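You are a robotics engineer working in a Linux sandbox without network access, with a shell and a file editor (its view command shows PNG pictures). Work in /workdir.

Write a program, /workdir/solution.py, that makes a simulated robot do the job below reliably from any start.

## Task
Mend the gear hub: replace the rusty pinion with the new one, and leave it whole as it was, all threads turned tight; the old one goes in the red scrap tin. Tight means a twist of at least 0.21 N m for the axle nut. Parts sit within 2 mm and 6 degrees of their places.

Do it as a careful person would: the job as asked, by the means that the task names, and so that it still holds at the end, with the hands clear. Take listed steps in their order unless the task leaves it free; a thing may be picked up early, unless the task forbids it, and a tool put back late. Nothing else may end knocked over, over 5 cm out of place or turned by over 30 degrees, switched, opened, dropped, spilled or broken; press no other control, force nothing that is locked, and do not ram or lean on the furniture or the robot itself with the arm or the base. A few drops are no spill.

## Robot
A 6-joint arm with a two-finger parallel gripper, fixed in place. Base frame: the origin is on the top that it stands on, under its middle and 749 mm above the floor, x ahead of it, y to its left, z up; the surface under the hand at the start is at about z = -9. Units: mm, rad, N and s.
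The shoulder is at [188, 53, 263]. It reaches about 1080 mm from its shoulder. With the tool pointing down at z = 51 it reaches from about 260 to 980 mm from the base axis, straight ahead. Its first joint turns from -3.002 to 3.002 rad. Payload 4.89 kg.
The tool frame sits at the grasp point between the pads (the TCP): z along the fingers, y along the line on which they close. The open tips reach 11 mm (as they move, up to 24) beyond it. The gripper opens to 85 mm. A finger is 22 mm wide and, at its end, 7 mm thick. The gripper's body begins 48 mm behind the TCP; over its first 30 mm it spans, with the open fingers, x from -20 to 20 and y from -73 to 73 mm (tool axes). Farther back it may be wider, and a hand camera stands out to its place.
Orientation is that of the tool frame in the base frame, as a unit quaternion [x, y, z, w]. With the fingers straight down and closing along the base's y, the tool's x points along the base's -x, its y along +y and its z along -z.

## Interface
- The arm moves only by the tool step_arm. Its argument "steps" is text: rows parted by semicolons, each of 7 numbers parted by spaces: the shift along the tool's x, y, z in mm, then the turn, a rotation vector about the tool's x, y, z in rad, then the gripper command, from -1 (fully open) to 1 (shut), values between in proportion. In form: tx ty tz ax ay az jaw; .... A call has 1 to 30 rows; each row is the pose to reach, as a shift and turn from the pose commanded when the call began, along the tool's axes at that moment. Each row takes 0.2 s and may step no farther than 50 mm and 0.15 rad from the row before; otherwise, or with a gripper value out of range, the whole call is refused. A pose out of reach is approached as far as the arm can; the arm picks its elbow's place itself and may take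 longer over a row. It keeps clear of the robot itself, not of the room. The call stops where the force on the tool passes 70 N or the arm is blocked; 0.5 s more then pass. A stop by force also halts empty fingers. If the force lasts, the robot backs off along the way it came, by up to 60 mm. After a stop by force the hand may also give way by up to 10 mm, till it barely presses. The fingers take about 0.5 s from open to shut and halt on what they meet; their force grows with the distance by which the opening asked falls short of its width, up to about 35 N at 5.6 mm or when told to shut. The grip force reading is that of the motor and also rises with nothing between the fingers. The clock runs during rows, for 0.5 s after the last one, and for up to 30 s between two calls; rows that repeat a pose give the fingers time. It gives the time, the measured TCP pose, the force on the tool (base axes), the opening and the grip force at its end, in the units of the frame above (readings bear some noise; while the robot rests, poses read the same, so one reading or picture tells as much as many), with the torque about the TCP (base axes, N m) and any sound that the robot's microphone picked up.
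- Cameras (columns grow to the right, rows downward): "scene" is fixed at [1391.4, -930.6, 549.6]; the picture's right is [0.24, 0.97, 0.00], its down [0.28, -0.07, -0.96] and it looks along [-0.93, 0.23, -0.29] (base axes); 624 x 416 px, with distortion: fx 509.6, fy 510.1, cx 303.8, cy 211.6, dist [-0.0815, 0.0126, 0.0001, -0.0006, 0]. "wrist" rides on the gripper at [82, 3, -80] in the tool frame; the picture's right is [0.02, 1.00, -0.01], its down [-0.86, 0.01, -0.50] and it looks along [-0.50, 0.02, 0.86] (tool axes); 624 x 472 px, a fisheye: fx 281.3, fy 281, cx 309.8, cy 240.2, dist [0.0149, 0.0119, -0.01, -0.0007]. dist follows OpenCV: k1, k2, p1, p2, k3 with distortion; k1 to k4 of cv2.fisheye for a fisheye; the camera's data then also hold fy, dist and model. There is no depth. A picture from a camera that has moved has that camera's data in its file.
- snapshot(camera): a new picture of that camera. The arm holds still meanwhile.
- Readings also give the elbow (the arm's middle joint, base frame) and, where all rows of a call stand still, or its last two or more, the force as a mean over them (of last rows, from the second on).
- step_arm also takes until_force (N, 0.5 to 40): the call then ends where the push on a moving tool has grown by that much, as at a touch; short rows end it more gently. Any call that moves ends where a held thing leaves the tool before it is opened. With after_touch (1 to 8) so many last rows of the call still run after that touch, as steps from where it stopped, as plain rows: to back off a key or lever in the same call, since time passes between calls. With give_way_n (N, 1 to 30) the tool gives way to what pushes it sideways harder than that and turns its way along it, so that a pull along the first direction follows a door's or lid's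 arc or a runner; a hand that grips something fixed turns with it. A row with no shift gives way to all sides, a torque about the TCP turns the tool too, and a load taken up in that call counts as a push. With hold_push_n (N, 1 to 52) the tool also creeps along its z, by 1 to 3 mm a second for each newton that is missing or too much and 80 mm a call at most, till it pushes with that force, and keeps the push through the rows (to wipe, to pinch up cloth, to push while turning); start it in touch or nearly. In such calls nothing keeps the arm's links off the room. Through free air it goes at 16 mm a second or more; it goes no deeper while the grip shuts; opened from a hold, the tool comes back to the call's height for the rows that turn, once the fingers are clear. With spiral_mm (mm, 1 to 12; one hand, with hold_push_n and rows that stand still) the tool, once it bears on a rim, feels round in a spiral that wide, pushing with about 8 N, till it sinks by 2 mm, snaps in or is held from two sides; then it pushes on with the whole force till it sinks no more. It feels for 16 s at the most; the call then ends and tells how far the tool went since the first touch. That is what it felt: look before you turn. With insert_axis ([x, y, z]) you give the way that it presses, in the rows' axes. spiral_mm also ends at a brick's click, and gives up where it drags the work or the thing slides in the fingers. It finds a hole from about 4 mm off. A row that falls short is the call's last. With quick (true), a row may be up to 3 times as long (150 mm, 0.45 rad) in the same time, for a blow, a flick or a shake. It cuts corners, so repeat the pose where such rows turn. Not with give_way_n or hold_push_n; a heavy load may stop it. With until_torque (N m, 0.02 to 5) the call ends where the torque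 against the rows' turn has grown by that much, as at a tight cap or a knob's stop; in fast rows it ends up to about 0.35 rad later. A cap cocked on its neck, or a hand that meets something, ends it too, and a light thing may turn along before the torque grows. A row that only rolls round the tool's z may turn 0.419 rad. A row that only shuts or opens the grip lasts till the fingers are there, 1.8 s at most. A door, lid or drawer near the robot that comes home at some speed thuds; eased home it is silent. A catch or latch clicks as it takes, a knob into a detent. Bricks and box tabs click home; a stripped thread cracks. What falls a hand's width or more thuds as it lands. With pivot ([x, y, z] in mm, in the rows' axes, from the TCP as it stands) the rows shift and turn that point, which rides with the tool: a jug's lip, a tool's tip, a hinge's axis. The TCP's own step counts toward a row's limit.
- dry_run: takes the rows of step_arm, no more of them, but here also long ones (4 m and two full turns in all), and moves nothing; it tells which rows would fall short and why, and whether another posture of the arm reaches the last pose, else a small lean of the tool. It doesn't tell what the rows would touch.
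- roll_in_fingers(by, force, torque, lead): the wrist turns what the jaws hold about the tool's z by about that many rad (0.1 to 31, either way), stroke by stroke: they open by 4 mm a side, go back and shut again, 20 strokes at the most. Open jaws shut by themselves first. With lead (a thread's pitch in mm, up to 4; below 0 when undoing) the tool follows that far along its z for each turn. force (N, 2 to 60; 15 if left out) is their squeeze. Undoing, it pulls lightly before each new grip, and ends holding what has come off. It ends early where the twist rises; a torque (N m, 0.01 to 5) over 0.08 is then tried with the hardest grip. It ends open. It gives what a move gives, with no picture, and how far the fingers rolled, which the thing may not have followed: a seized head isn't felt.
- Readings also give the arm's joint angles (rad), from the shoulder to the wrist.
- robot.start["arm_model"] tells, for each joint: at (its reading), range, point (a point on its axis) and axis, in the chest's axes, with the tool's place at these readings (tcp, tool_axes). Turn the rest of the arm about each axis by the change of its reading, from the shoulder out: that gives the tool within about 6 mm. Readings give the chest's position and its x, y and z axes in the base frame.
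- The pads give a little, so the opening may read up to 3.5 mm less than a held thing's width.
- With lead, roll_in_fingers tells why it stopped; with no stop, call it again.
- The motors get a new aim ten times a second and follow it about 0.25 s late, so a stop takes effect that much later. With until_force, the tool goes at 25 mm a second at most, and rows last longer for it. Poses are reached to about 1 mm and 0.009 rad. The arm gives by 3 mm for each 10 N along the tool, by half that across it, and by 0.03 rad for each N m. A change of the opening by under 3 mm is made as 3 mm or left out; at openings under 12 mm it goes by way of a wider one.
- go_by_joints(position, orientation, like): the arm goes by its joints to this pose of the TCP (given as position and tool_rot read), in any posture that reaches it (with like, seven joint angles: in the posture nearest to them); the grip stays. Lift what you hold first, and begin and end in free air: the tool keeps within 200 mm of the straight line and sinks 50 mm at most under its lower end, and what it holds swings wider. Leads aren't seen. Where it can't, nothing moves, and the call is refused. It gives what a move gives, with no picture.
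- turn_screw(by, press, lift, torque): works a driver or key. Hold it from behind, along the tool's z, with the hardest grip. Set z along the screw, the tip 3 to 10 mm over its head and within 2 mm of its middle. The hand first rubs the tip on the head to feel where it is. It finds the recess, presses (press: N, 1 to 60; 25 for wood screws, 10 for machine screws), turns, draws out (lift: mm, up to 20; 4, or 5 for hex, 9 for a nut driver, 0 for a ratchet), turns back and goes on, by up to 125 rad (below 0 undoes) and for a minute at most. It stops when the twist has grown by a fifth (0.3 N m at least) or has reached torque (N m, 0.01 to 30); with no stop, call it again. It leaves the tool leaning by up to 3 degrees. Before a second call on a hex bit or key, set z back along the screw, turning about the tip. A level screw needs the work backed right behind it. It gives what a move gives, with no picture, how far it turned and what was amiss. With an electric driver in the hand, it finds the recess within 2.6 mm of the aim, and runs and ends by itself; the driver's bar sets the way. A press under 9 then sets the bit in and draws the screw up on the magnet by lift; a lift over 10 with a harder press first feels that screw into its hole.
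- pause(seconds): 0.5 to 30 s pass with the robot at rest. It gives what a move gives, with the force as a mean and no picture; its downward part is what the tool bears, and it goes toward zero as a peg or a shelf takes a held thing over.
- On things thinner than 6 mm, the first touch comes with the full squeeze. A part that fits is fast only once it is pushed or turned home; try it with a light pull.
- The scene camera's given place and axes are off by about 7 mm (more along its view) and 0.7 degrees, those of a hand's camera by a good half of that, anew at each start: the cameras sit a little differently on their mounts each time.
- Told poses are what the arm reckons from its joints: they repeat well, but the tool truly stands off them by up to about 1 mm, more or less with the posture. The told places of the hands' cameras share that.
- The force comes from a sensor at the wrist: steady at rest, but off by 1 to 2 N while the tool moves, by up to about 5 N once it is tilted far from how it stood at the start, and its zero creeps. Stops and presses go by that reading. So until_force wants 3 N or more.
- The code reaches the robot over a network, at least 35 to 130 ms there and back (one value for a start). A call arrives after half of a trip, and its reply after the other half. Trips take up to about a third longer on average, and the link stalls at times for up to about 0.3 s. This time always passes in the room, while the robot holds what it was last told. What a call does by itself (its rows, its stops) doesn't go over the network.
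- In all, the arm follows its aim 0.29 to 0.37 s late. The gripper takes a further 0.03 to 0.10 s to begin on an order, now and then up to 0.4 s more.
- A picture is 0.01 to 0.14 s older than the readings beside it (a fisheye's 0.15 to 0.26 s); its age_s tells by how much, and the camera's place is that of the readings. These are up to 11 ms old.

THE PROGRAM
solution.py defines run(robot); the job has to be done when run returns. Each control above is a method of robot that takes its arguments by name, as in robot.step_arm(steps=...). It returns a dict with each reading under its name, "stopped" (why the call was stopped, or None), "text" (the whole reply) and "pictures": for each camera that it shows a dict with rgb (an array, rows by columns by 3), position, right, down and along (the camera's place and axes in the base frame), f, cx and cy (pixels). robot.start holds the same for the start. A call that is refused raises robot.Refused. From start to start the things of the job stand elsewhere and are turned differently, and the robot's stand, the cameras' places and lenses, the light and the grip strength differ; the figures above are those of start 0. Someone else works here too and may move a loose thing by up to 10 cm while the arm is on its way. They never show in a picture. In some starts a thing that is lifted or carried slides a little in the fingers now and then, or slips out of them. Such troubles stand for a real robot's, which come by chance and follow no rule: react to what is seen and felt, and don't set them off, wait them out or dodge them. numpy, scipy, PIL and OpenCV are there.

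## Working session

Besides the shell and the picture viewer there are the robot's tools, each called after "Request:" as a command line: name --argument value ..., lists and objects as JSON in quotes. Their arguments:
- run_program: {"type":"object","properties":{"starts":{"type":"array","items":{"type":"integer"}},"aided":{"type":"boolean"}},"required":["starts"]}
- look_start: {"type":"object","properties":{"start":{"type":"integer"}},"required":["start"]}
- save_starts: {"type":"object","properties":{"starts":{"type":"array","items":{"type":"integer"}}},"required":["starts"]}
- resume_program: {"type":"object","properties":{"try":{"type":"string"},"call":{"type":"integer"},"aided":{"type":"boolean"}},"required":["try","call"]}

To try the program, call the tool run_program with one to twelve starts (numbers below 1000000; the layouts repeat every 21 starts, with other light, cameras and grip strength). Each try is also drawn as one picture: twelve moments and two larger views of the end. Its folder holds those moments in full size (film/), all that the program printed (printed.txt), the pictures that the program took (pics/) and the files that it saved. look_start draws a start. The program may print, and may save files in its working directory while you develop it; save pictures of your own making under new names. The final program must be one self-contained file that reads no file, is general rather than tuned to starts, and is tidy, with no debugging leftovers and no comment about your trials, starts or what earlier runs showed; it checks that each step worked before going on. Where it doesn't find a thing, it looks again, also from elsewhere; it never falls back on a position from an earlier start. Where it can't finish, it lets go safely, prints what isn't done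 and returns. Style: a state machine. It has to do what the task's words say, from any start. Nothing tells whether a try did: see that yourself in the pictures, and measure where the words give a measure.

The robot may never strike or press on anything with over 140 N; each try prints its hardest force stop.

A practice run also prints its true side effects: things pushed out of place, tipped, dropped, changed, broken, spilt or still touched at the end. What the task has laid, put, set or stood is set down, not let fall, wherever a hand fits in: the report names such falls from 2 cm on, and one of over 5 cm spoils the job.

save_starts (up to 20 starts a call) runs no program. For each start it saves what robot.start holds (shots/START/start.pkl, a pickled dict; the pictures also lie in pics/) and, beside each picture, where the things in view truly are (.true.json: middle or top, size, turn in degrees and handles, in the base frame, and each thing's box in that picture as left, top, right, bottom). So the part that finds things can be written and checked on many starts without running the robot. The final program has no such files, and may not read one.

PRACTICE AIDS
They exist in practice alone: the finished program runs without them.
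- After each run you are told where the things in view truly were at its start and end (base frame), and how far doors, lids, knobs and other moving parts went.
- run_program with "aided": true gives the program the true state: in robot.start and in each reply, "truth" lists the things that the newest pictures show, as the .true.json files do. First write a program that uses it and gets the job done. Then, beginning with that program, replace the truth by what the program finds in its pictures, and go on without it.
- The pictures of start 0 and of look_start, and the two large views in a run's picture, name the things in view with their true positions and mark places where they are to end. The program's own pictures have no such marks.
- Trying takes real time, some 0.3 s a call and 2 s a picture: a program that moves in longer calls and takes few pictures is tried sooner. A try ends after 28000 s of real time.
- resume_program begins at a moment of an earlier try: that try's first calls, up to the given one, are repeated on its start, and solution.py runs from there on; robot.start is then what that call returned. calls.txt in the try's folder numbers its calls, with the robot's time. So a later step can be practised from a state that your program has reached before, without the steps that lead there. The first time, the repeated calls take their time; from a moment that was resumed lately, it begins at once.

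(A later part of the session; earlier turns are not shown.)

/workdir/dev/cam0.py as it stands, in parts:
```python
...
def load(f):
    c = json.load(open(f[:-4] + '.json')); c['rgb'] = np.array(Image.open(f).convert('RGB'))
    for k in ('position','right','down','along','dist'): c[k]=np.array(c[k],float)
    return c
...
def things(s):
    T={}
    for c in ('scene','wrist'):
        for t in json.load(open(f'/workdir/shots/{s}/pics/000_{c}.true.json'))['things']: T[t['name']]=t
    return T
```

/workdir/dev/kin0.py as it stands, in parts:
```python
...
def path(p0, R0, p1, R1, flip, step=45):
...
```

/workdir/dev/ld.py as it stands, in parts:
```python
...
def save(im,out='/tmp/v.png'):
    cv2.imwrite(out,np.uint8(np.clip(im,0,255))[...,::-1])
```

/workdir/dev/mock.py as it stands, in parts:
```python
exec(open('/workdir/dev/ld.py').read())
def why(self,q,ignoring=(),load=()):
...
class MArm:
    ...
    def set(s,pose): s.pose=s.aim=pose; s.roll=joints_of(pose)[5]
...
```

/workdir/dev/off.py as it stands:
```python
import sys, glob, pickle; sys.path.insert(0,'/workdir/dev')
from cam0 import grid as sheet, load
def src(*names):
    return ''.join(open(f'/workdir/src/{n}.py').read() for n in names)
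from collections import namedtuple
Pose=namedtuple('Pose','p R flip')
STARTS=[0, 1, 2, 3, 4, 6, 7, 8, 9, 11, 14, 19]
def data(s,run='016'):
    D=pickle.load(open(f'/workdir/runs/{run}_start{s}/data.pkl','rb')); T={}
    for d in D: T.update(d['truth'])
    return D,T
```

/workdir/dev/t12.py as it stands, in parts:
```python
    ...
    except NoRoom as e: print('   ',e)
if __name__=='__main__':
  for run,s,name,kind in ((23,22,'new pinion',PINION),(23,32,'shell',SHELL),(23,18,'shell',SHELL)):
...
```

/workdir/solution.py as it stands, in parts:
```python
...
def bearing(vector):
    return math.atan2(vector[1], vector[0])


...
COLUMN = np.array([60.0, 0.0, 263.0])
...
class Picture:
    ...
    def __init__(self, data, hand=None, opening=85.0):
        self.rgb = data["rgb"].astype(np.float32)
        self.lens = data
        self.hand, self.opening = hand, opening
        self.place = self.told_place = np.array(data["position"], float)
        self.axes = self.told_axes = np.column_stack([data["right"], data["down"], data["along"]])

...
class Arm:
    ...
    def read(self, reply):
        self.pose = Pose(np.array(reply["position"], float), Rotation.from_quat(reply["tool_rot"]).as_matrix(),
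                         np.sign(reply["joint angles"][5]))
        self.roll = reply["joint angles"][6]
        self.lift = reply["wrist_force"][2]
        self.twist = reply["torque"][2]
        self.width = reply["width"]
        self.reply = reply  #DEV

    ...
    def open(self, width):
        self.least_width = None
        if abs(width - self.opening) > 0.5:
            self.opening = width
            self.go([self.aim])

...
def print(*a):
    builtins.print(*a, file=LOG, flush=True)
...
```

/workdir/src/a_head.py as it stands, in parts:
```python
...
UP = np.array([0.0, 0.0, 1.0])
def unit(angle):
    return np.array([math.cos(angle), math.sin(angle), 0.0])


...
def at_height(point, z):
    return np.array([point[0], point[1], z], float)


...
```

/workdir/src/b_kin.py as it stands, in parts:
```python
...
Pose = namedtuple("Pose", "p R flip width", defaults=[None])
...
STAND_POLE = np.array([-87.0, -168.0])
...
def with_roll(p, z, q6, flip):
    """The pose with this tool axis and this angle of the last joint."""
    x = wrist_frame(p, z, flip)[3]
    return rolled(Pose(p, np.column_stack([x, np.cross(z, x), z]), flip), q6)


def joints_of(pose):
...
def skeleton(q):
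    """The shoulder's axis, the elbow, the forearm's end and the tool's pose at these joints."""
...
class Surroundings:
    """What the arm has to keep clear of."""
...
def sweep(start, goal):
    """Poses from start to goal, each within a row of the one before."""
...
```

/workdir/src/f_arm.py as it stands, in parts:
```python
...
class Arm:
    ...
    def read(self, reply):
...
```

Request:
save_starts --starts '[1050,1051,1052,1053,1054,1055,1056,1057,1058,1059,1060,1061,1062,1063,1064,1065,1066,1067,1068,1069]'

```text
shots/1050: start.pkl, pics/000_scene.true.json, pics/000_wrist.true.json
shots/1051: start.pkl, pics/000_scene.true.json, pics/000_wrist.true.json
shots/1052: start.pkl, pics/000_scene.true.json, pics/000_wrist.true.json
shots/1053: start.pkl, pics/000_scene.true.json, pics/000_wrist.true.json
shots/1054: start.pkl, pics/000_scene.true.json, pics/000_wrist.true.json
shots/1055: start.pkl, pics/000_scene.true.json, pics/000_wrist.true.json
shots/1056: start.pkl, pics/000_scene.true.json, pics/000_wrist.true.json
shots/1057: start.pkl, pics/000_scene.true.json, pics/000_wrist.true.json
shots/1058: start.pkl, pics/000_scene.true.json, pics/000_wrist.true.json
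shots/1059: start.pkl, pics/000_scene.true.json, pics/000_wrist.true.json
shots/1060: start.pkl, pics/000_scene.true.json, pics/000_wrist.true.json
shots/1061: start.pkl, pics/000_scene.true.json, pics/000_wrist.true.json
shots/1062: start.pkl, pics/000_scene.true.json, pics/000_wrist.true.json
shots/1063: start.pkl, pics/000_scene.true.json, pics/000_wrist.true.json
shots/1064: start.pkl, pics/000_scene.true.json, pics/000_wrist.true.json
shots/1065: start.pkl, pics/000_scene.true.json, pics/000_wrist.true.json
shots/1066: start.pkl, pics/000_scene.true.json, pics/000_wrist.true.json
shots/1067: start.pkl, pics/000_scene.true.json, pics/000_wrist.true.json
shots/1068: start.pkl, pics/000_scene.true.json, pics/000_wrist.true.json
shots/1069: start.pkl, pics/000_scene.true.json, pics/000_wrist.true.json
```

Request:
save_starts --starts '[1071,1072,1073,1074,1075,1076,1077,1078,1079,1080,1081,1082,1083,1084,1085,1086,1087,1088,1089,1090]'

```text
shots/1071: start.pkl, pics/000_scene.true.json, pics/000_wrist.true.json
shots/1072: start.pkl, pics/000_scene.true.json, pics/000_wrist.true.json
shots/1073: start.pkl, pics/000_scene.true.json, pics/000_wrist.true.json
shots/1074: start.pkl, pics/000_scene.true.json, pics/000_wrist.true.json
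shots/1075: start.pkl, pics/000_scene.true.json, pics/000_wrist.true.json
shots/1076: start.pkl, pics/000_scene.true.json, pics/000_wrist.true.json
shots/1077: start.pkl, pics/000_scene.true.json, pics/000_wrist.true.json
shots/1078: start.pkl, pics/000_scene.true.json, pics/000_wrist.true.json
shots/1079: start.pkl, pics/000_scene.true.json, pics/000_wrist.true.json
shots/1080: start.pkl, pics/000_scene.true.json, pics/000_wrist.true.json
shots/1081: start.pkl, pics/000_scene.true.json, pics/000_wrist.true.json
shots/1082: start.pkl, pics/000_scene.true.json, pics/000_wrist.true.json
shots/1083: start.pkl, pics/000_scene.true.json, pics/000_wrist.true.json
shots/1084: start.pkl, pics/000_scene.true.json, pics/000_wrist.true.json
shots/1085: start.pkl, pics/000_scene.true.json, pics/000_wrist.true.json
shots/1086: start.pkl, pics/000_scene.true.json, pics/000_wrist.true.json
shots/1087: start.pkl, pics/000_scene.true.json, pics/000_wrist.true.json
shots/1088: start.pkl, pics/000_scene.true.json, pics/000_wrist.true.json
shots/1089: start.pkl, pics/000_scene.true.json, pics/000_wrist.true.json
shots/1090: start.pkl, pics/000_scene.true.json, pics/000_wrist.true.json
```

Request:
save_starts --starts '[1092,1093,1094,1095,1096,1097,1098,1099,1100,1101,1102,1103,1104,1105,1106,1107,1108,1109,1110,1111]'

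```text
shots/1092: start.pkl, pics/000_scene.true.json, pics/000_wrist.true.json
shots/1093: start.pkl, pics/000_scene.true.json, pics/000_wrist.true.json
shots/1094: start.pkl, pics/000_scene.true.json, pics/000_wrist.true.json
shots/1095: start.pkl, pics/000_scene.true.json, pics/000_wrist.true.json
shots/1096: start.pkl, pics/000_scene.true.json, pics/000_wrist.true.json
shots/1097: start.pkl, pics/000_scene.true.json, pics/000_wrist.true.json
shots/1098: start.pkl, pics/000_scene.true.json, pics/000_wrist.true.json
shots/1099: start.pkl, pics/000_scene.true.json, pics/000_wrist.true.json
shots/1100: start.pkl, pics/000_scene.true.json, pics/000_wrist.true.json
shots/1101: start.pkl, pics/000_scene.true.json, pics/000_wrist.true.json
shots/1102: start.pkl, pics/000_scene.true.json, pics/000_wrist.true.json
shots/1103: start.pkl, pics/000_scene.true.json, pics/000_wrist.true.json
shots/1104: start.pkl, pics/000_scene.true.json, pics/000_wrist.true.json
shots/1105: start.pkl, pics/000_scene.true.json, pics/000_wrist.true.json
shots/1106: start.pkl, pics/000_scene.true.json, pics/000_wrist.true.json
shots/1107: start.pkl, pics/000_scene.true.json, pics/000_wrist.true.json
shots/1108: start.pkl, pics/000_scene.true.json, pics/000_wrist.true.json
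shots/1109: start.pkl, pics/000_scene.true.json, pics/000_wrist.true.json
shots/1110: start.pkl, pics/000_scene.true.json, pics/000_wrist.true.json
shots/1111: start.pkl, pics/000_scene.true.json, pics/000_wrist.true.json
```

```bash
cd /workdir/dev; cat ld.py mock.py; cat > t20.py <<'E'
import sys,glob,json,pickle,re
sys.path.insert(0,'/workdir')
from solution import *
rows=[]
for f in glob.glob('/workdir/shots/*/start.pkl'):
    s=int(f.split('/')[-2]); S=pickle.load(open(f,'rb'))
    T=[]
    for c in ('scene','wrist'):
        j=json.load(open(f.replace('start.pkl',f'pics/000_{c}.true.json')))
        T.append(j)
    rows.append((s%21,s,S,T))
rows.sort(key=lambda r:r[:2])
if __name__=='__main__':
    print(json.dumps(rows[0][3][0])[:900])
    last=None
    for l,s,S,T in rows:
        p=np.array(S['position']); d=p-COLUMN
        if l!=last: print('\nL',l,end=': ')
        last=l
        print('(%d r%.0f a%.2f z%.0f q5 %.1f)'%(s,math.hypot(*d[:2]),bearing(d),p[2],S['joint angles'][5]),end=' ')
    print(set(tuple(np.round(r[2]['tool_rot'],1)) for r in rows))
E
python3 t20.py
```

```text
exec(open('/workdir/dev/off.py').read())
exec(src('a_head','b_kin','c_pic','d_match','d_shape','e_survey','f_arm','g_pilot','g_part','h_job'))
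np.set_printoptions(suppress=True, precision=2, linewidth=220)
def dev(run,s):
    D=pickle.load(open(f'/workdir/runs/{run:03d}_start{s}/dev.pkl','rb')); return D
def pic(D,i):
    d=D['pics'][i]; c=dict(d['cam']); c['rgb']=cv2.imdecode(d['png'],1)
    return Picture(c,Pose(*d['hand']),d['w']).correct(d['mount'])
def tfoot(D,i,name):
    x=D['pics'][i]['truth'][name]; return at_height(x['centre'],x['foot_top_z'][0])
def save(im,out='/tmp/v.png'):
    cv2.imwrite(out,np.uint8(np.clip(im,0,255))[...,::-1])
exec(open('/workdir/dev/ld.py').read())
def why(self,q,ignoring=(),load=()):
        left, elbow, end, tool = skeleton(q)
        hand, girth = tool.p + HAND_BALLS[:, :3] @ tool.R.T, HAND_BALLS[:, 3]
        forearm = np.linspace(elbow, end, 6)
        g = dict(lo=400 * (q - JOINT_RANGE[0]), hi=400 * (JOINT_RANGE[1] - q),
                stand=to_stand(hand) - girth, endstand=to_stand(end[None]) - 69,
                sh=to_segment(hand, COLUMN, COLUMN + 142 * left) - 76 - girth,
                up=to_segment(hand, COLUMN + 138 * left, elbow + 138 * left) - 55 - girth,
                pole=np.linalg.norm(hand[:, :2] - STAND_POLE, axis=1) - 50 - girth,
                fpole=np.linalg.norm(forearm[:, :2] - STAND_POLE, axis=1) - 86)
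        k=min(g,key=lambda k:g[k].min()); return k,int(g[k].argmin()),round(g[k].min()),round(self.room(q))
class MArm:
    def __init__(s,pose): s.set(pose); s.rows_=0
    def set(s,pose): s.pose=s.aim=pose; s.roll=joints_of(pose)[5]
    def go(s,poses): s.set(poses[-1]); s.rows_+=len(poses)
    def swing(s,g): print('swing',g.p); s.set(g)
    def reaches(s,p): return True
def mjob(D,pose):
    J=Job.__new__(Job); P=Pilot.__new__(Pilot); W=Surroundings(); W.__dict__.update(D['world'])
    P.arm=J.arm=MArm(pose); P.world=W; P.load=[]; P.chance=np.random.default_rng(0); P.eye=np.array([82,3,-80.]); J.pilot=P; J.posts=W.posts
    J.hub,J.scale,J.grey,J.trays,J.holder=D['hub'],D['scale'],D['grey'],D['trays'],D['holder']
    J.survey=[pic(D,i).correct(D['pics'][-1]['mount']) for i,p in enumerate(D['pics']) if p['state']=='look_over_table'][-8:]
    J.bare=bare_table(J.survey,J.hub); P.unrest=0; W.rim=table_rim(J.bare[0][J.bare[1]>0]); J.reserve(J.hub,85)
    for c in J.trays: J.reserve(J.tray_floor(c),70 if c=='red' else 125)
    return JTraceback (most recent call last):
  File "/workdir/dev/t20.py", line 18, in <module>
    if l!=last: print('\nL',l,end=': ')
                ~~~~~^^^^^^^^^^^^^^^^^^
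TypeError: print() got an unexpected keyword argument 'end'
```

```bash
cd /workdir/dev; sed -i "s#^from solution import \*#exec(open('/workdir/dev/mock.py').read())#" t20.py; python3 t20.py
```

```text
{"time_s": 0.0, "things": [{"name": "hub holder", "centre": [128.0, -559.0, 53.0], "size": [155.0, 116.0, 125.0], "yaw": 106.0, "tilt": 0, "foot_top_z": [-9.0, 116.0], "box": [299, 219, 368, 275]}, {"name": "new pinion", "centre": [40.0, -396.0, 3.0], "size": [20.0, 19.0, 16.0], "yaw": -83.0, "tilt": 0, "foot_top_z": [-5.0, 11.0], "box": [374, 238, 380, 246]}, {"name": "hub shell", "centre": [128.0, -559.0, 49.0], "size": [93.0, 93.0, 54.0], "yaw": 106.0, "tilt": 0, "foot_top_z": [22.0, 76.0], "box": [316, 234, 350, 258]}, {"name": "sprocket", "centre": [128.0, -559.0, 90.0], "size": [73.0, 73.0, 11.0], "yaw": 106.0, "tilt": 0, "foot_top_z": [84.0, 96.0], "box": [319, 226, 347, 236]}, {"name": "axle nut", "centre": [128.0, -559.0, 103.0], "size": [31.0, 29.0, 13.0], "yaw": -88.0, "tilt": 0, "foot_top_z": [97.0, 110.0], "box": [327, 220, 339, 228]}, {"name": "hub scrap", "top": [292.0, -6

L 0: (0 r502 a-0.91 z338 q5 1.6) (1008 r449 a-0.76 z300 q5 1.6) (1029 r794 a-1.91 z277 q5 1.6) (1050 r587 a-2.09 z486 q5 -1.6) (1071 r557 a-1.22 z340 q5 1.6) (1092 r584 a-2.01 z486 q5 -1.6) 
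L 1: (1 r394 a-0.90 z363 q5 1.6) (22 r556 a0.11 z294 q5 1.6) (43 r398 a-0.55 z358 q5 1.6) (1009 r501 a0.05 z291 q5 1.6) (1030 r399 a-0.60 z335 q5 1.6) (1051 r422 a-0.70 z283 q5 1.6) (1072 r502 a-0.60 z319 q5 1.6) (1093 r471 a-0.92 z362 q5 1.6) 
L 2: (2 r593 a-0.79 z403 q5 1.6) (1010 r600 a-0.81 z334 q5 1.6) (1031 r493 a0.29 z337 q5 1.6) (1052 r537 a0.23 z347 q5 1.6) (1073 r539 a-0.52 z380 q5 1.6) (1094 r414 a-0.92 z350 q5 1.6) 
L 3: (3 r510 a0.60 z364 q5 1.6) (24 r447 a0.47 z348 q5 1.6) (45 r434 a-0.52 z375 q5 1.6) (66 r549 a0.72 z357 q5 1.6) (1011 r477 a0.24 z327 q5 1.6) (1032 r463 a0.91 z392 q5 1.6) (1053 r565 a0.04 z409 q5 1.6) (1074 r548 a0.93 z336 q5 1.6) (1095 r497 a0.85 z379 q5 1.6) 
L 4: (4 r491 a0.58 z271 q5 1.6) (1012 r424 a0.85 z287 q5 1.6) (1033 r546 a0.85 z310 q5 1.6) (1054 r483 a1.15 z318 q5 1.6) (1075 r572 a2.13 z370 q5 1.6) (1096 r608 a1.70 z374 q5 1.6) 
L 5: (5 r577 a0.14 z261 q5 1.6) (1013 r519 a-1.14 z317 q5 1.6) (1034 r521 a-0.97 z260 q5 1.6) (1055 r411 a-1.00 z362 q5 1.6) (1076 r455 a0.09 z356 q5 1.6) (1097 r491 a-0.17 z291 q5 1.6) 
L 6: (6 r416 a-1.25 z390 q5 1.6) (1014 r451 a-0.63 z399 q5 1.6) (1035 r453 a-1.49 z393 q5 1.6) (1056 r531 a-0.92 z383 q5 1.6) (1077 r571 a-1.42 z361 q5 1.6) (1098 r583 a-1.26 z399 q5 1.6) 
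L 7: (7 r786 a-1.77 z307 q5 1.6) (133 r439 a-0.50 z282 q5 1.6) (154 r391 a-0.44 z363 q5 1.6) (175 r440 a-1.51 z289 q5 1.6) (196 r551 a-0.42 z300 q5 1.6) (1015 r540 a-1.03 z334 q5 1.6) (1036 r578 a-1.66 z341 q5 1.6) (1057 r614 a-1.04 z283 q5 1.6) (1078 r563 a-1.30 z365 q5 1.6) (1099 r557 a-1.26 z315 q5 1.6) 
L 8: (8 r438 a-0.96 z291 q5 1.6) (29 r630 a-1.62 z282 q5 1.6) (50 r526 a-1.33 z307 q5 1.6) (134 r552 a-1.56 z364 q5 1.6) (155 r401 a-0.35 z322 q5 1.6) (176 r569 a-0.98 z318 q5 1.6) (1016 r583 a-0.07 z306 q5 1.6) (1037 r423 a-1.31 z309 q5 1.6) (1058 r589 a-1.19 z283 q5 1.6) (1079 r528 a-0.20 z365 q5 1.6) (1100 r468 a-0.46 z326 q5 1.6) 
L 9: (9 r517 a0.97 z359 q5 1.6) (1017 r467 a1.44 z304 q5 1.6) (1038 r497 a1.86 z350 q5 1.6) (1059 r501 a0.60 z326 q5 1.6) (1080 r403 a1.02 z337 q5 1.6) (1101 r511 a1.33 z387 q5 1.6) 
L 10: (10 r408 a-0.69 z345 q5 1.6) (1018 r410 a-0.69 z287 q5 1.6) (1039 r459 a0.14 z301 q5 1.6) (1060 r422 a-0.73 z341 q5 1.6) (1081 r474 a-0.96 z270 q5 1.6) (1102 r490 a-0.04 z307 q5 1.6) 
L 11: (11 r502 a-0.15 z342 q5 1.6) (32 r611 a-1.14 z324 q5 1.6) (53 r581 a0.25 z318 q5 1.6) (74 r489 a-0.05 z330 q5 1.6) (1019 r479 a-0.03 z295 q5 1.6) (1040 r441 a-0.11 z346 q5 1.6) (1061 r429 a-0.40 z367 q5 1.6) (1082 r414 a-0.20 z359 q5 1.6) (1103 r405 a-1.17 z277 q5 1.6) 
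L 12: (12 r568 a0.19 z351 q5 1.6) (1020 r466 a0.40 z359 q5 1.6) (1041 r583 a0.01 z403 q5 1.6) (1062 r552 a-0.55 z343 q5 1.6) (1083 r491 a0.24 z378 q5 1.6) (1104 r416 a-0.05 z414 q5 1.6) 
L 13: (13 r791 a-1.87 z314 q5 1.6) (139 r504 a-1.56 z303 q5 1.6) (160 r387 a-0.50 z336 q5 1.6) (181 r597 a-1.62 z354 q5 1.6) (202 r789 a-1.82 z328 q5 1.6) (1021 r529 a-0.99 z292 q5 1.6) (1042 r798 a-1.98 z456 q5 1.6) (1063 r492 a-0.86 z361 q5 1.6) (1084 r537 a-1.63 z305 q5 1.6) (1105 r481 a-1.16 z336 q5 1.6) 
L 14: (14 r441 a1.20 z274 q5 1.6) (1022 r630 a1.75 z272 q5 1.6) (1043 r531 a0.38 z298 q5 1.6) (1064 r434 a0.39 z272 q5 1.6) (1085 r526 a0.88 z333 q5 1.6) (1106 r463 a0.76 z332 q5 1.6) 
L 15: (15 r414 a-0.97 z339 q5 1.6) (1023 r638 a-1.64 z307 q5 1.6) (1044 r554 a-0.17 z410 q5 1.6) (1065 r559 a-1.60 z387 q5 1.6) (1086 r528 a-0.08 z309 q5 1.6) (1107 r564 a-1.58 z338 q5 1.6) 
L 16: (16 r400 a-0.40 z312 q5 1.6) (121 r796 a-1.94 z454 q5 1.6) (142 r445 a-1.23 z337 q5 1.6) (163 r489 a-0.35 z336 q5 1.6) (184 r572 a-1.21 z361 q5 1.6) (205 r396 a-0.39 z370 q5 1.6) (226 r522 a-1.45 z302 q5 1.6) (247 r579 a-0.85 z292 q5 1.6) (1024 r493 a-0.83 z296 q5 1.6) (1045 r424 a-0.74 z276 q5 1.6) (1066 r521 a-0.73 z301 q5 1.6) (1087 r583 a-1.05 z308 q5 1.6) (1108 r576 a-0.82 z370 q5 1.6) 
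L 17: (17 r489 a0.34 z347 q5 1.6) (1025 r589 a0.85 z272 q5 1.6) (1046 r566 a1.65 z371 q5 1.6) (1067 r585 a1.20 z286 q5 1.6) (1088 r559 a0.49 z363 q5 1.6) (1109 r625 a1.31 z282 q5 1.6) 
L 18: (18 r439 a0.73 z332 q5 1.6) (1026 r541 a1.79 z335 q5 1.6) (1047 r482 a1.48 z329 q5 1.6) (1068 r615 a1.98 z309 q5 1.6) (1089 r517 a1.14 z358 q5 1.6) (1110 r486 a1.11 z360 q5 1.6) 
L 19: (19 r470 a-0.95 z349 q5 1.6) (40 r434 a-0.15 z404 q5 1.6) (61 r548 a-0.02 z319 q5 1.6) (1027 r491 a0.44 z408 q5 1.6) (1048 r501 a0.37 z320 q5 1.6) (1069 r492 a-0.89 z407 q5 1.6) (1090 r509 a0.49 z411 q5 1.6) (1111 r518 a-0.41 z321 q5 1.6) {(np.float64(0.0), np.float64(1.0), np.float64(0.0), np.float64(0.0))}
```

```bash
cd /workdir/dev; cat > t21.py <<'E'
__name__='x'
exec(open('t20.py').read())
R={r[1]:r for r in rows}
W=Surroundings()
ims=[]
for s in (1050,1092,1029,1042,121,202,7,13,1075,1068):
    S=R[s][2]
    pose=Pose(np.array(S['position'],float),Rotation.from_quat(S['tool_rot']).as_matrix(),np.sign(S['joint angles'][5]))
    print(s,S['position'],S['joint angles'],joints_of(pose),S['elbow'],why(W,joints_of(pose)))
for s in (1050,1092,1029,1075):
    S=R[s][2]
    a=S['pictures']['scene']['rgb']; b=S['pictures']['wrist']['rgb']
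    ims.append(np.hstack([cv2.resize(a,(600,400)),cv2.resize(b,(530,400))]))
save(np.vstack(ims))
E
python3 t21.py
```

```text
1050 [-229.1, -510.8, 486.2] [-2.316, 0.946, 0.0, 0.04, 4.128, -1.571, 0.826] [-2.32  0.95  0.04  4.13 -1.57  0.83] [-169.1, -258.0, 512.1] ('lo', 2, -44, -44)
1092 [-187.2, -528.7, 486.1] [-2.239, 0.88, 0.0, 0.173, 4.192, -1.571, 0.902] [-2.24  0.88  0.17  4.19 -1.57  0.9 ] [-138.0, -261.1, 533.9] ('lo', 2, 9, 9)
1029 [-207.7, -747.8, 276.8] [-2.084, 0.763, 0.0, 0.939, 1.703, 1.573, -2.082] [-2.08  0.76  0.94  1.7   1.57 -2.08] [-78.0, -259.0, 570.0] ('fpole', 0, 2, 2)
1042 [-258.5, -731.4, 455.8] [-2.15, 0.908, 0.0, 0.206, 1.114, 1.571, -2.15] [-2.15  0.91  0.21  1.12  1.57 -2.15] [-118.2, -284.0, 525.0] ('lo', 2, 24, 24)
121 [-228.6, -741.4, 454.1] [-2.11, 0.88, 0.0, 0.265, 1.145, 1.571, -2.11] [-2.11  0.88  0.27  1.15  1.57 -2.11] [-102.1, -284.2, 533.9] ('fpole', 0, 29, 29)
202 [-135.3, -764.2, 327.5] [-1.991, 0.735, 0.0, 0.859, 1.595, 1.571, -1.991] [-1.99  0.73  0.86  1.6   1.57 -1.99] [-50.0, -263.0, 578.0] ('fpole', 0, 11, 11)
7 [-99.4, -769.9, 306.7] [-1.946, 0.731, 0.0, 0.918, 1.649, 1.571, -1.95] [-1.95  0.73  0.92  1.65  1.57 -1.95] [-37.0, -266.9, 579.1] ('fpole', 0, 19, 19)
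13 [-171.7, -756.5, 314.5] [-2.037, 0.745, 0.0, 0.874, 1.621, 1.573, -2.037] [-2.04  0.74  0.87  1.62  1.57 -2.04] [-63.0, -260.0, 576.0] ('fpole', 0, 5, 5)
1075 [-242.8, 485.0, 370.0] [1.892, 0.166, 0.0, 1.585, 1.751, 1.571, 1.892] [1.89 0.17 1.58 1.75 1.57 1.89] [30.9, 64.1, 682.1] ('fpole', 0, 180, 45)
1068 [-186.9, 562.8, 309.0] [1.765, 0.3, 0.0, 1.576, 1.878, 1.571, 1.765] [1.76 0.3  1.58 1.88 1.57 1.76] [29.0, 122.0, 669.0] ('fpole', 0, 230, 85)
```

View /tmp/v.png

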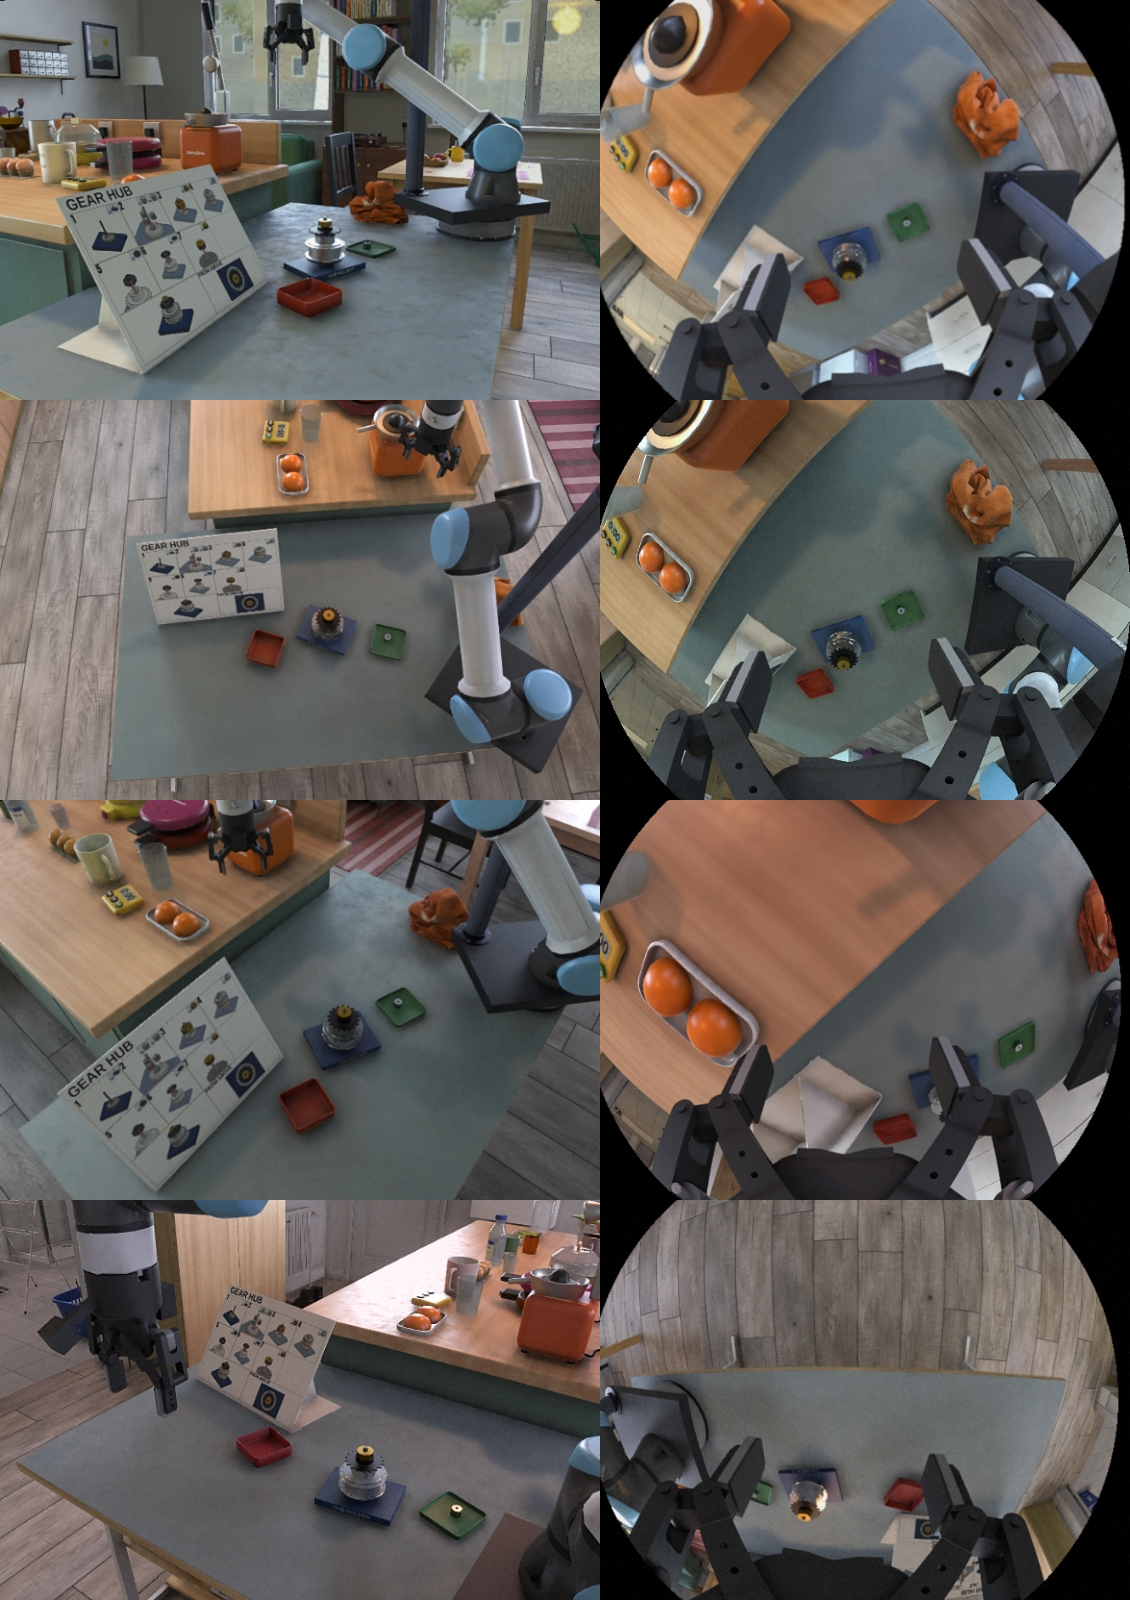

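```bash
cd /workdir/dev; cat > t22.py <<'E'
__name__='x'
exec(open('t20.py').read())
R={r[1]:r for r in rows}
W=Surroundings()
def P(S): return Pose(np.array(S['position'],float),Rotation.from_quat(S['tool_rot']).as_matrix(),np.sign(S['joint angles'][5]))
def pole(p):
    left,elbow,end,tool=skeleton(joints_of(p))
    return round((np.linalg.norm(np.linspace(elbow,end,6)[:,:2]-STAND_POLE,axis=1)-86).min())
p=P(R[121][2])
print([(z,pole(p._replace(p=at_height(p.p,z)))) for z in (454,430,414,407,390,360)])
for s in (1050,1092,1029,1042,121,202,7,13,1036,1023):
    p=P(R[s][2]); a=np.clip(bearing(p.p-COLUMN),-1.25,1.25)
    g=with_roll(at_height(COLUMN+460*unit(a),max(400,p.p[2])),-UP,joints_of(p)[5],p.flip)
    print(s,pole(p),[pole(q) for q in sweep(p,g)],[round(joints_of(q)[2],2) for q in sweep(p,g)[:3]])
# tall things
L={}
for l,s,S,T in rows:
    for t in T[0]['things']+T[1]['things']:
        if t['name'] in('citrus press','leaflet','hub holder','drinking glass','press arm'):
            d=np.array(t['centre'])-COLUMN
            L.setdefault(l,{})[t['name']]=(round(math.hypot(*d[:2])),round(bearing(d),2),t.get('foot_top_z',[0,0])[1])
for l in L: print(l,L[l])
E
python3 t22.py | sed 's/np.float64//g'
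```

```text
[(454, 28), (430, 13), (414, 7), (407, 5), (390, 2), (360, -2)]
1050 36 [7, -7, -16, -21, -22, -20, -15, -8, 0, 8, 17, 25, 34, 42, 50, 58, 66] [(0.25), (0.35), (0.43)]
1092 19 [2, -8, -13, -15, -13, -9, -3, 4, 11, 19, 27, 35, 43, 51, 58, 66] [(0.31), (0.4), (0.47)]
1029 2 [-5, -10, -13, -13, -11, -6, 0, 8, 16, 17, 20, 24, 30, 37, 43, 44, 47, 51, 56, 62, 65, 66] [(1.0), (1.06), (1.12)]
1042 31 [7, -9, -19, -23, -23, -18, -10, -1, 6, 7, 11, 16, 22, 30, 36, 38, 41, 45, 50, 55, 62, 65, 66] [(0.41), (0.54), (0.64)]
121 29 [7, -7, -15, -17, -16, -10, -2, 8, 11, 13, 17, 22, 29, 37, 40, 42, 46, 50, 56, 62, 65, 66] [(0.45), (0.57), (0.68)]
202 11 [5, 1, 0, 2, 6, 13, 21, 26, 27, 31, 36, 43, 48, 49, 52, 56, 61, 66, 66] [(0.94), (1.01), (1.08)]
7 19 [13, 10, 9, 10, 14, 21, 29, 31, 33, 37, 43, 50, 51, 53, 56, 61, 67, 66] [(1.0), (1.07), (1.14)]
13 5 [-2, -6, -8, -6, -2, 4, 13, 20, 21, 24, 29, 35, 43, 46, 47, 51, 55, 61, 66, 66] [(0.95), (1.02), (1.09)]
1036 5 [10, 17, 24, 32, 41, 49, 57, 62, 66] [(1.65), (1.67), (1.69)]
1023 12 [16, 21, 29, 37, 40, 43, 48, 53, 60, 65, 66] [(1.54), (1.58), (1.61)]
0 {'hub holder': (563, -1.45, 116.0), 'citrus press': (864, -2.15, 406.0), 'drinking glass': (1066, -1.97, 264.0), 'press arm': (854, -2.2, 0)}
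1 {'hub holder': (304, -0.53, 118.0), 'leaflet': (762, -0.58, 255.0)}
2 {'hub holder': (375, -0.16, 123.0), 'citrus press': (743, -0.96, 410.0), 'press arm': (740, -1.02, 0), 'drinking glass': (919, -0.72, 254.0), 'leaflet': (736, -0.05, 248.0)}
3 {'hub holder': (311, -0.04, 125.0), 'leaflet': (649, 0.15, 254.0), 'citrus press': (696, -0.87, 399.0)}
4 {'hub holder': (408, 1.35, 117.0), 'citrus press': (738, 0.34, 411.0)}
5 {'hub holder': (449, -0.43, 112.0), 'citrus press': (800, -1.28, 395.0), 'press arm': (797, -1.33, 0), 'leaflet': (738, -0.52, 245.0)}
6 {'hub holder': (303, -0.84, 126.0), 'leaflet': (692, -0.64, 264.0), 'citrus press': (792, -1.58, 403.0), 'press arm': (796, -1.63, 0), 'drinking glass': (938, -1.32, 264.0)}
7 {'hub holder': (547, -1.23, 113.0), 'leaflet': (873, -1.48, 256.0), 'drinking glass': (1068, -2.0, 259.0), 'citrus press': (866, -2.19, 428.0)}
8 {'hub holder': (661, -0.87, 113.0), 'leaflet': (319, -0.61, 246.0), 'citrus press': (765, 0.13, 392.0), 'drinking glass': (616, 0.45, 253.0), 'press arm': (805, 0.11, 0)}
9 {'hub holder': (624, 1.25, 118.0), 'leaflet': (500, 1.85, 247.0)}
10 {'hub holder': (464, -0.64, 113.0), 'citrus press': (811, -1.35, 400.0)}
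11 {'hub holder': (335, -0.53, 113.0), 'leaflet': (686, -0.46, 246.0), 'citrus press': (745, -1.46, 408.0), 'drinking glass': (893, -1.19, 265.0), 'press arm': (750, -1.52, 0)}
12 {'hub holder': (375, 0.08, 125.0), 'leaflet': (737, -0.43, 256.0)}
13 {'hub holder': (479, -1.24, 119.0), 'citrus press': (864, -2.11, 412.0), 'drinking glass': (1062, -1.92, 269.0), 'press arm': (855, -2.16, 0), 'leaflet': (840, -1.39, 261.0)}
14 {'hub holder': (550, 1.11, 119.0), 'leaflet': (466, 2.01, 256.0)}
15 {'hub holder': (414, -1.06, 123.0), 'leaflet': (724, -0.75, 247.0), 'citrus press': (800, -1.66, 428.0), 'press arm': (802, -1.72, 0), 'drinking glass': (959, -1.41, 256.0)}
16 {'hub holder': (540, -1.2, 117.0), 'press arm': (848, -2.17, 0), 'citrus press': (857, -2.11, 416.0), 'drinking glass': (1060, -1.93, 266.0), 'leaflet': (873, -1.41, 242.0)}
17 {'hub holder': (433, 1.19, 114.0), 'citrus press': (734, 0.09, 392.0), 'press arm': (725, 0.04, 0), 'leaflet': (837, 0.92, 253.0), 'drinking glass': (942, 0.29, 264.0)}
18 {'hub holder': (474, 1.39, 123.0), 'citrus press': (734, 0.33, 408.0), 'leaflet': (851, 1.16, 247.0)}
19 {'hub holder': (287, -0.2, 127.0), 'citrus press': (775, -1.36, 395.0), 'leaflet': (703, -0.45, 243.0), 'press arm': (776, -1.42, 0)}
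```

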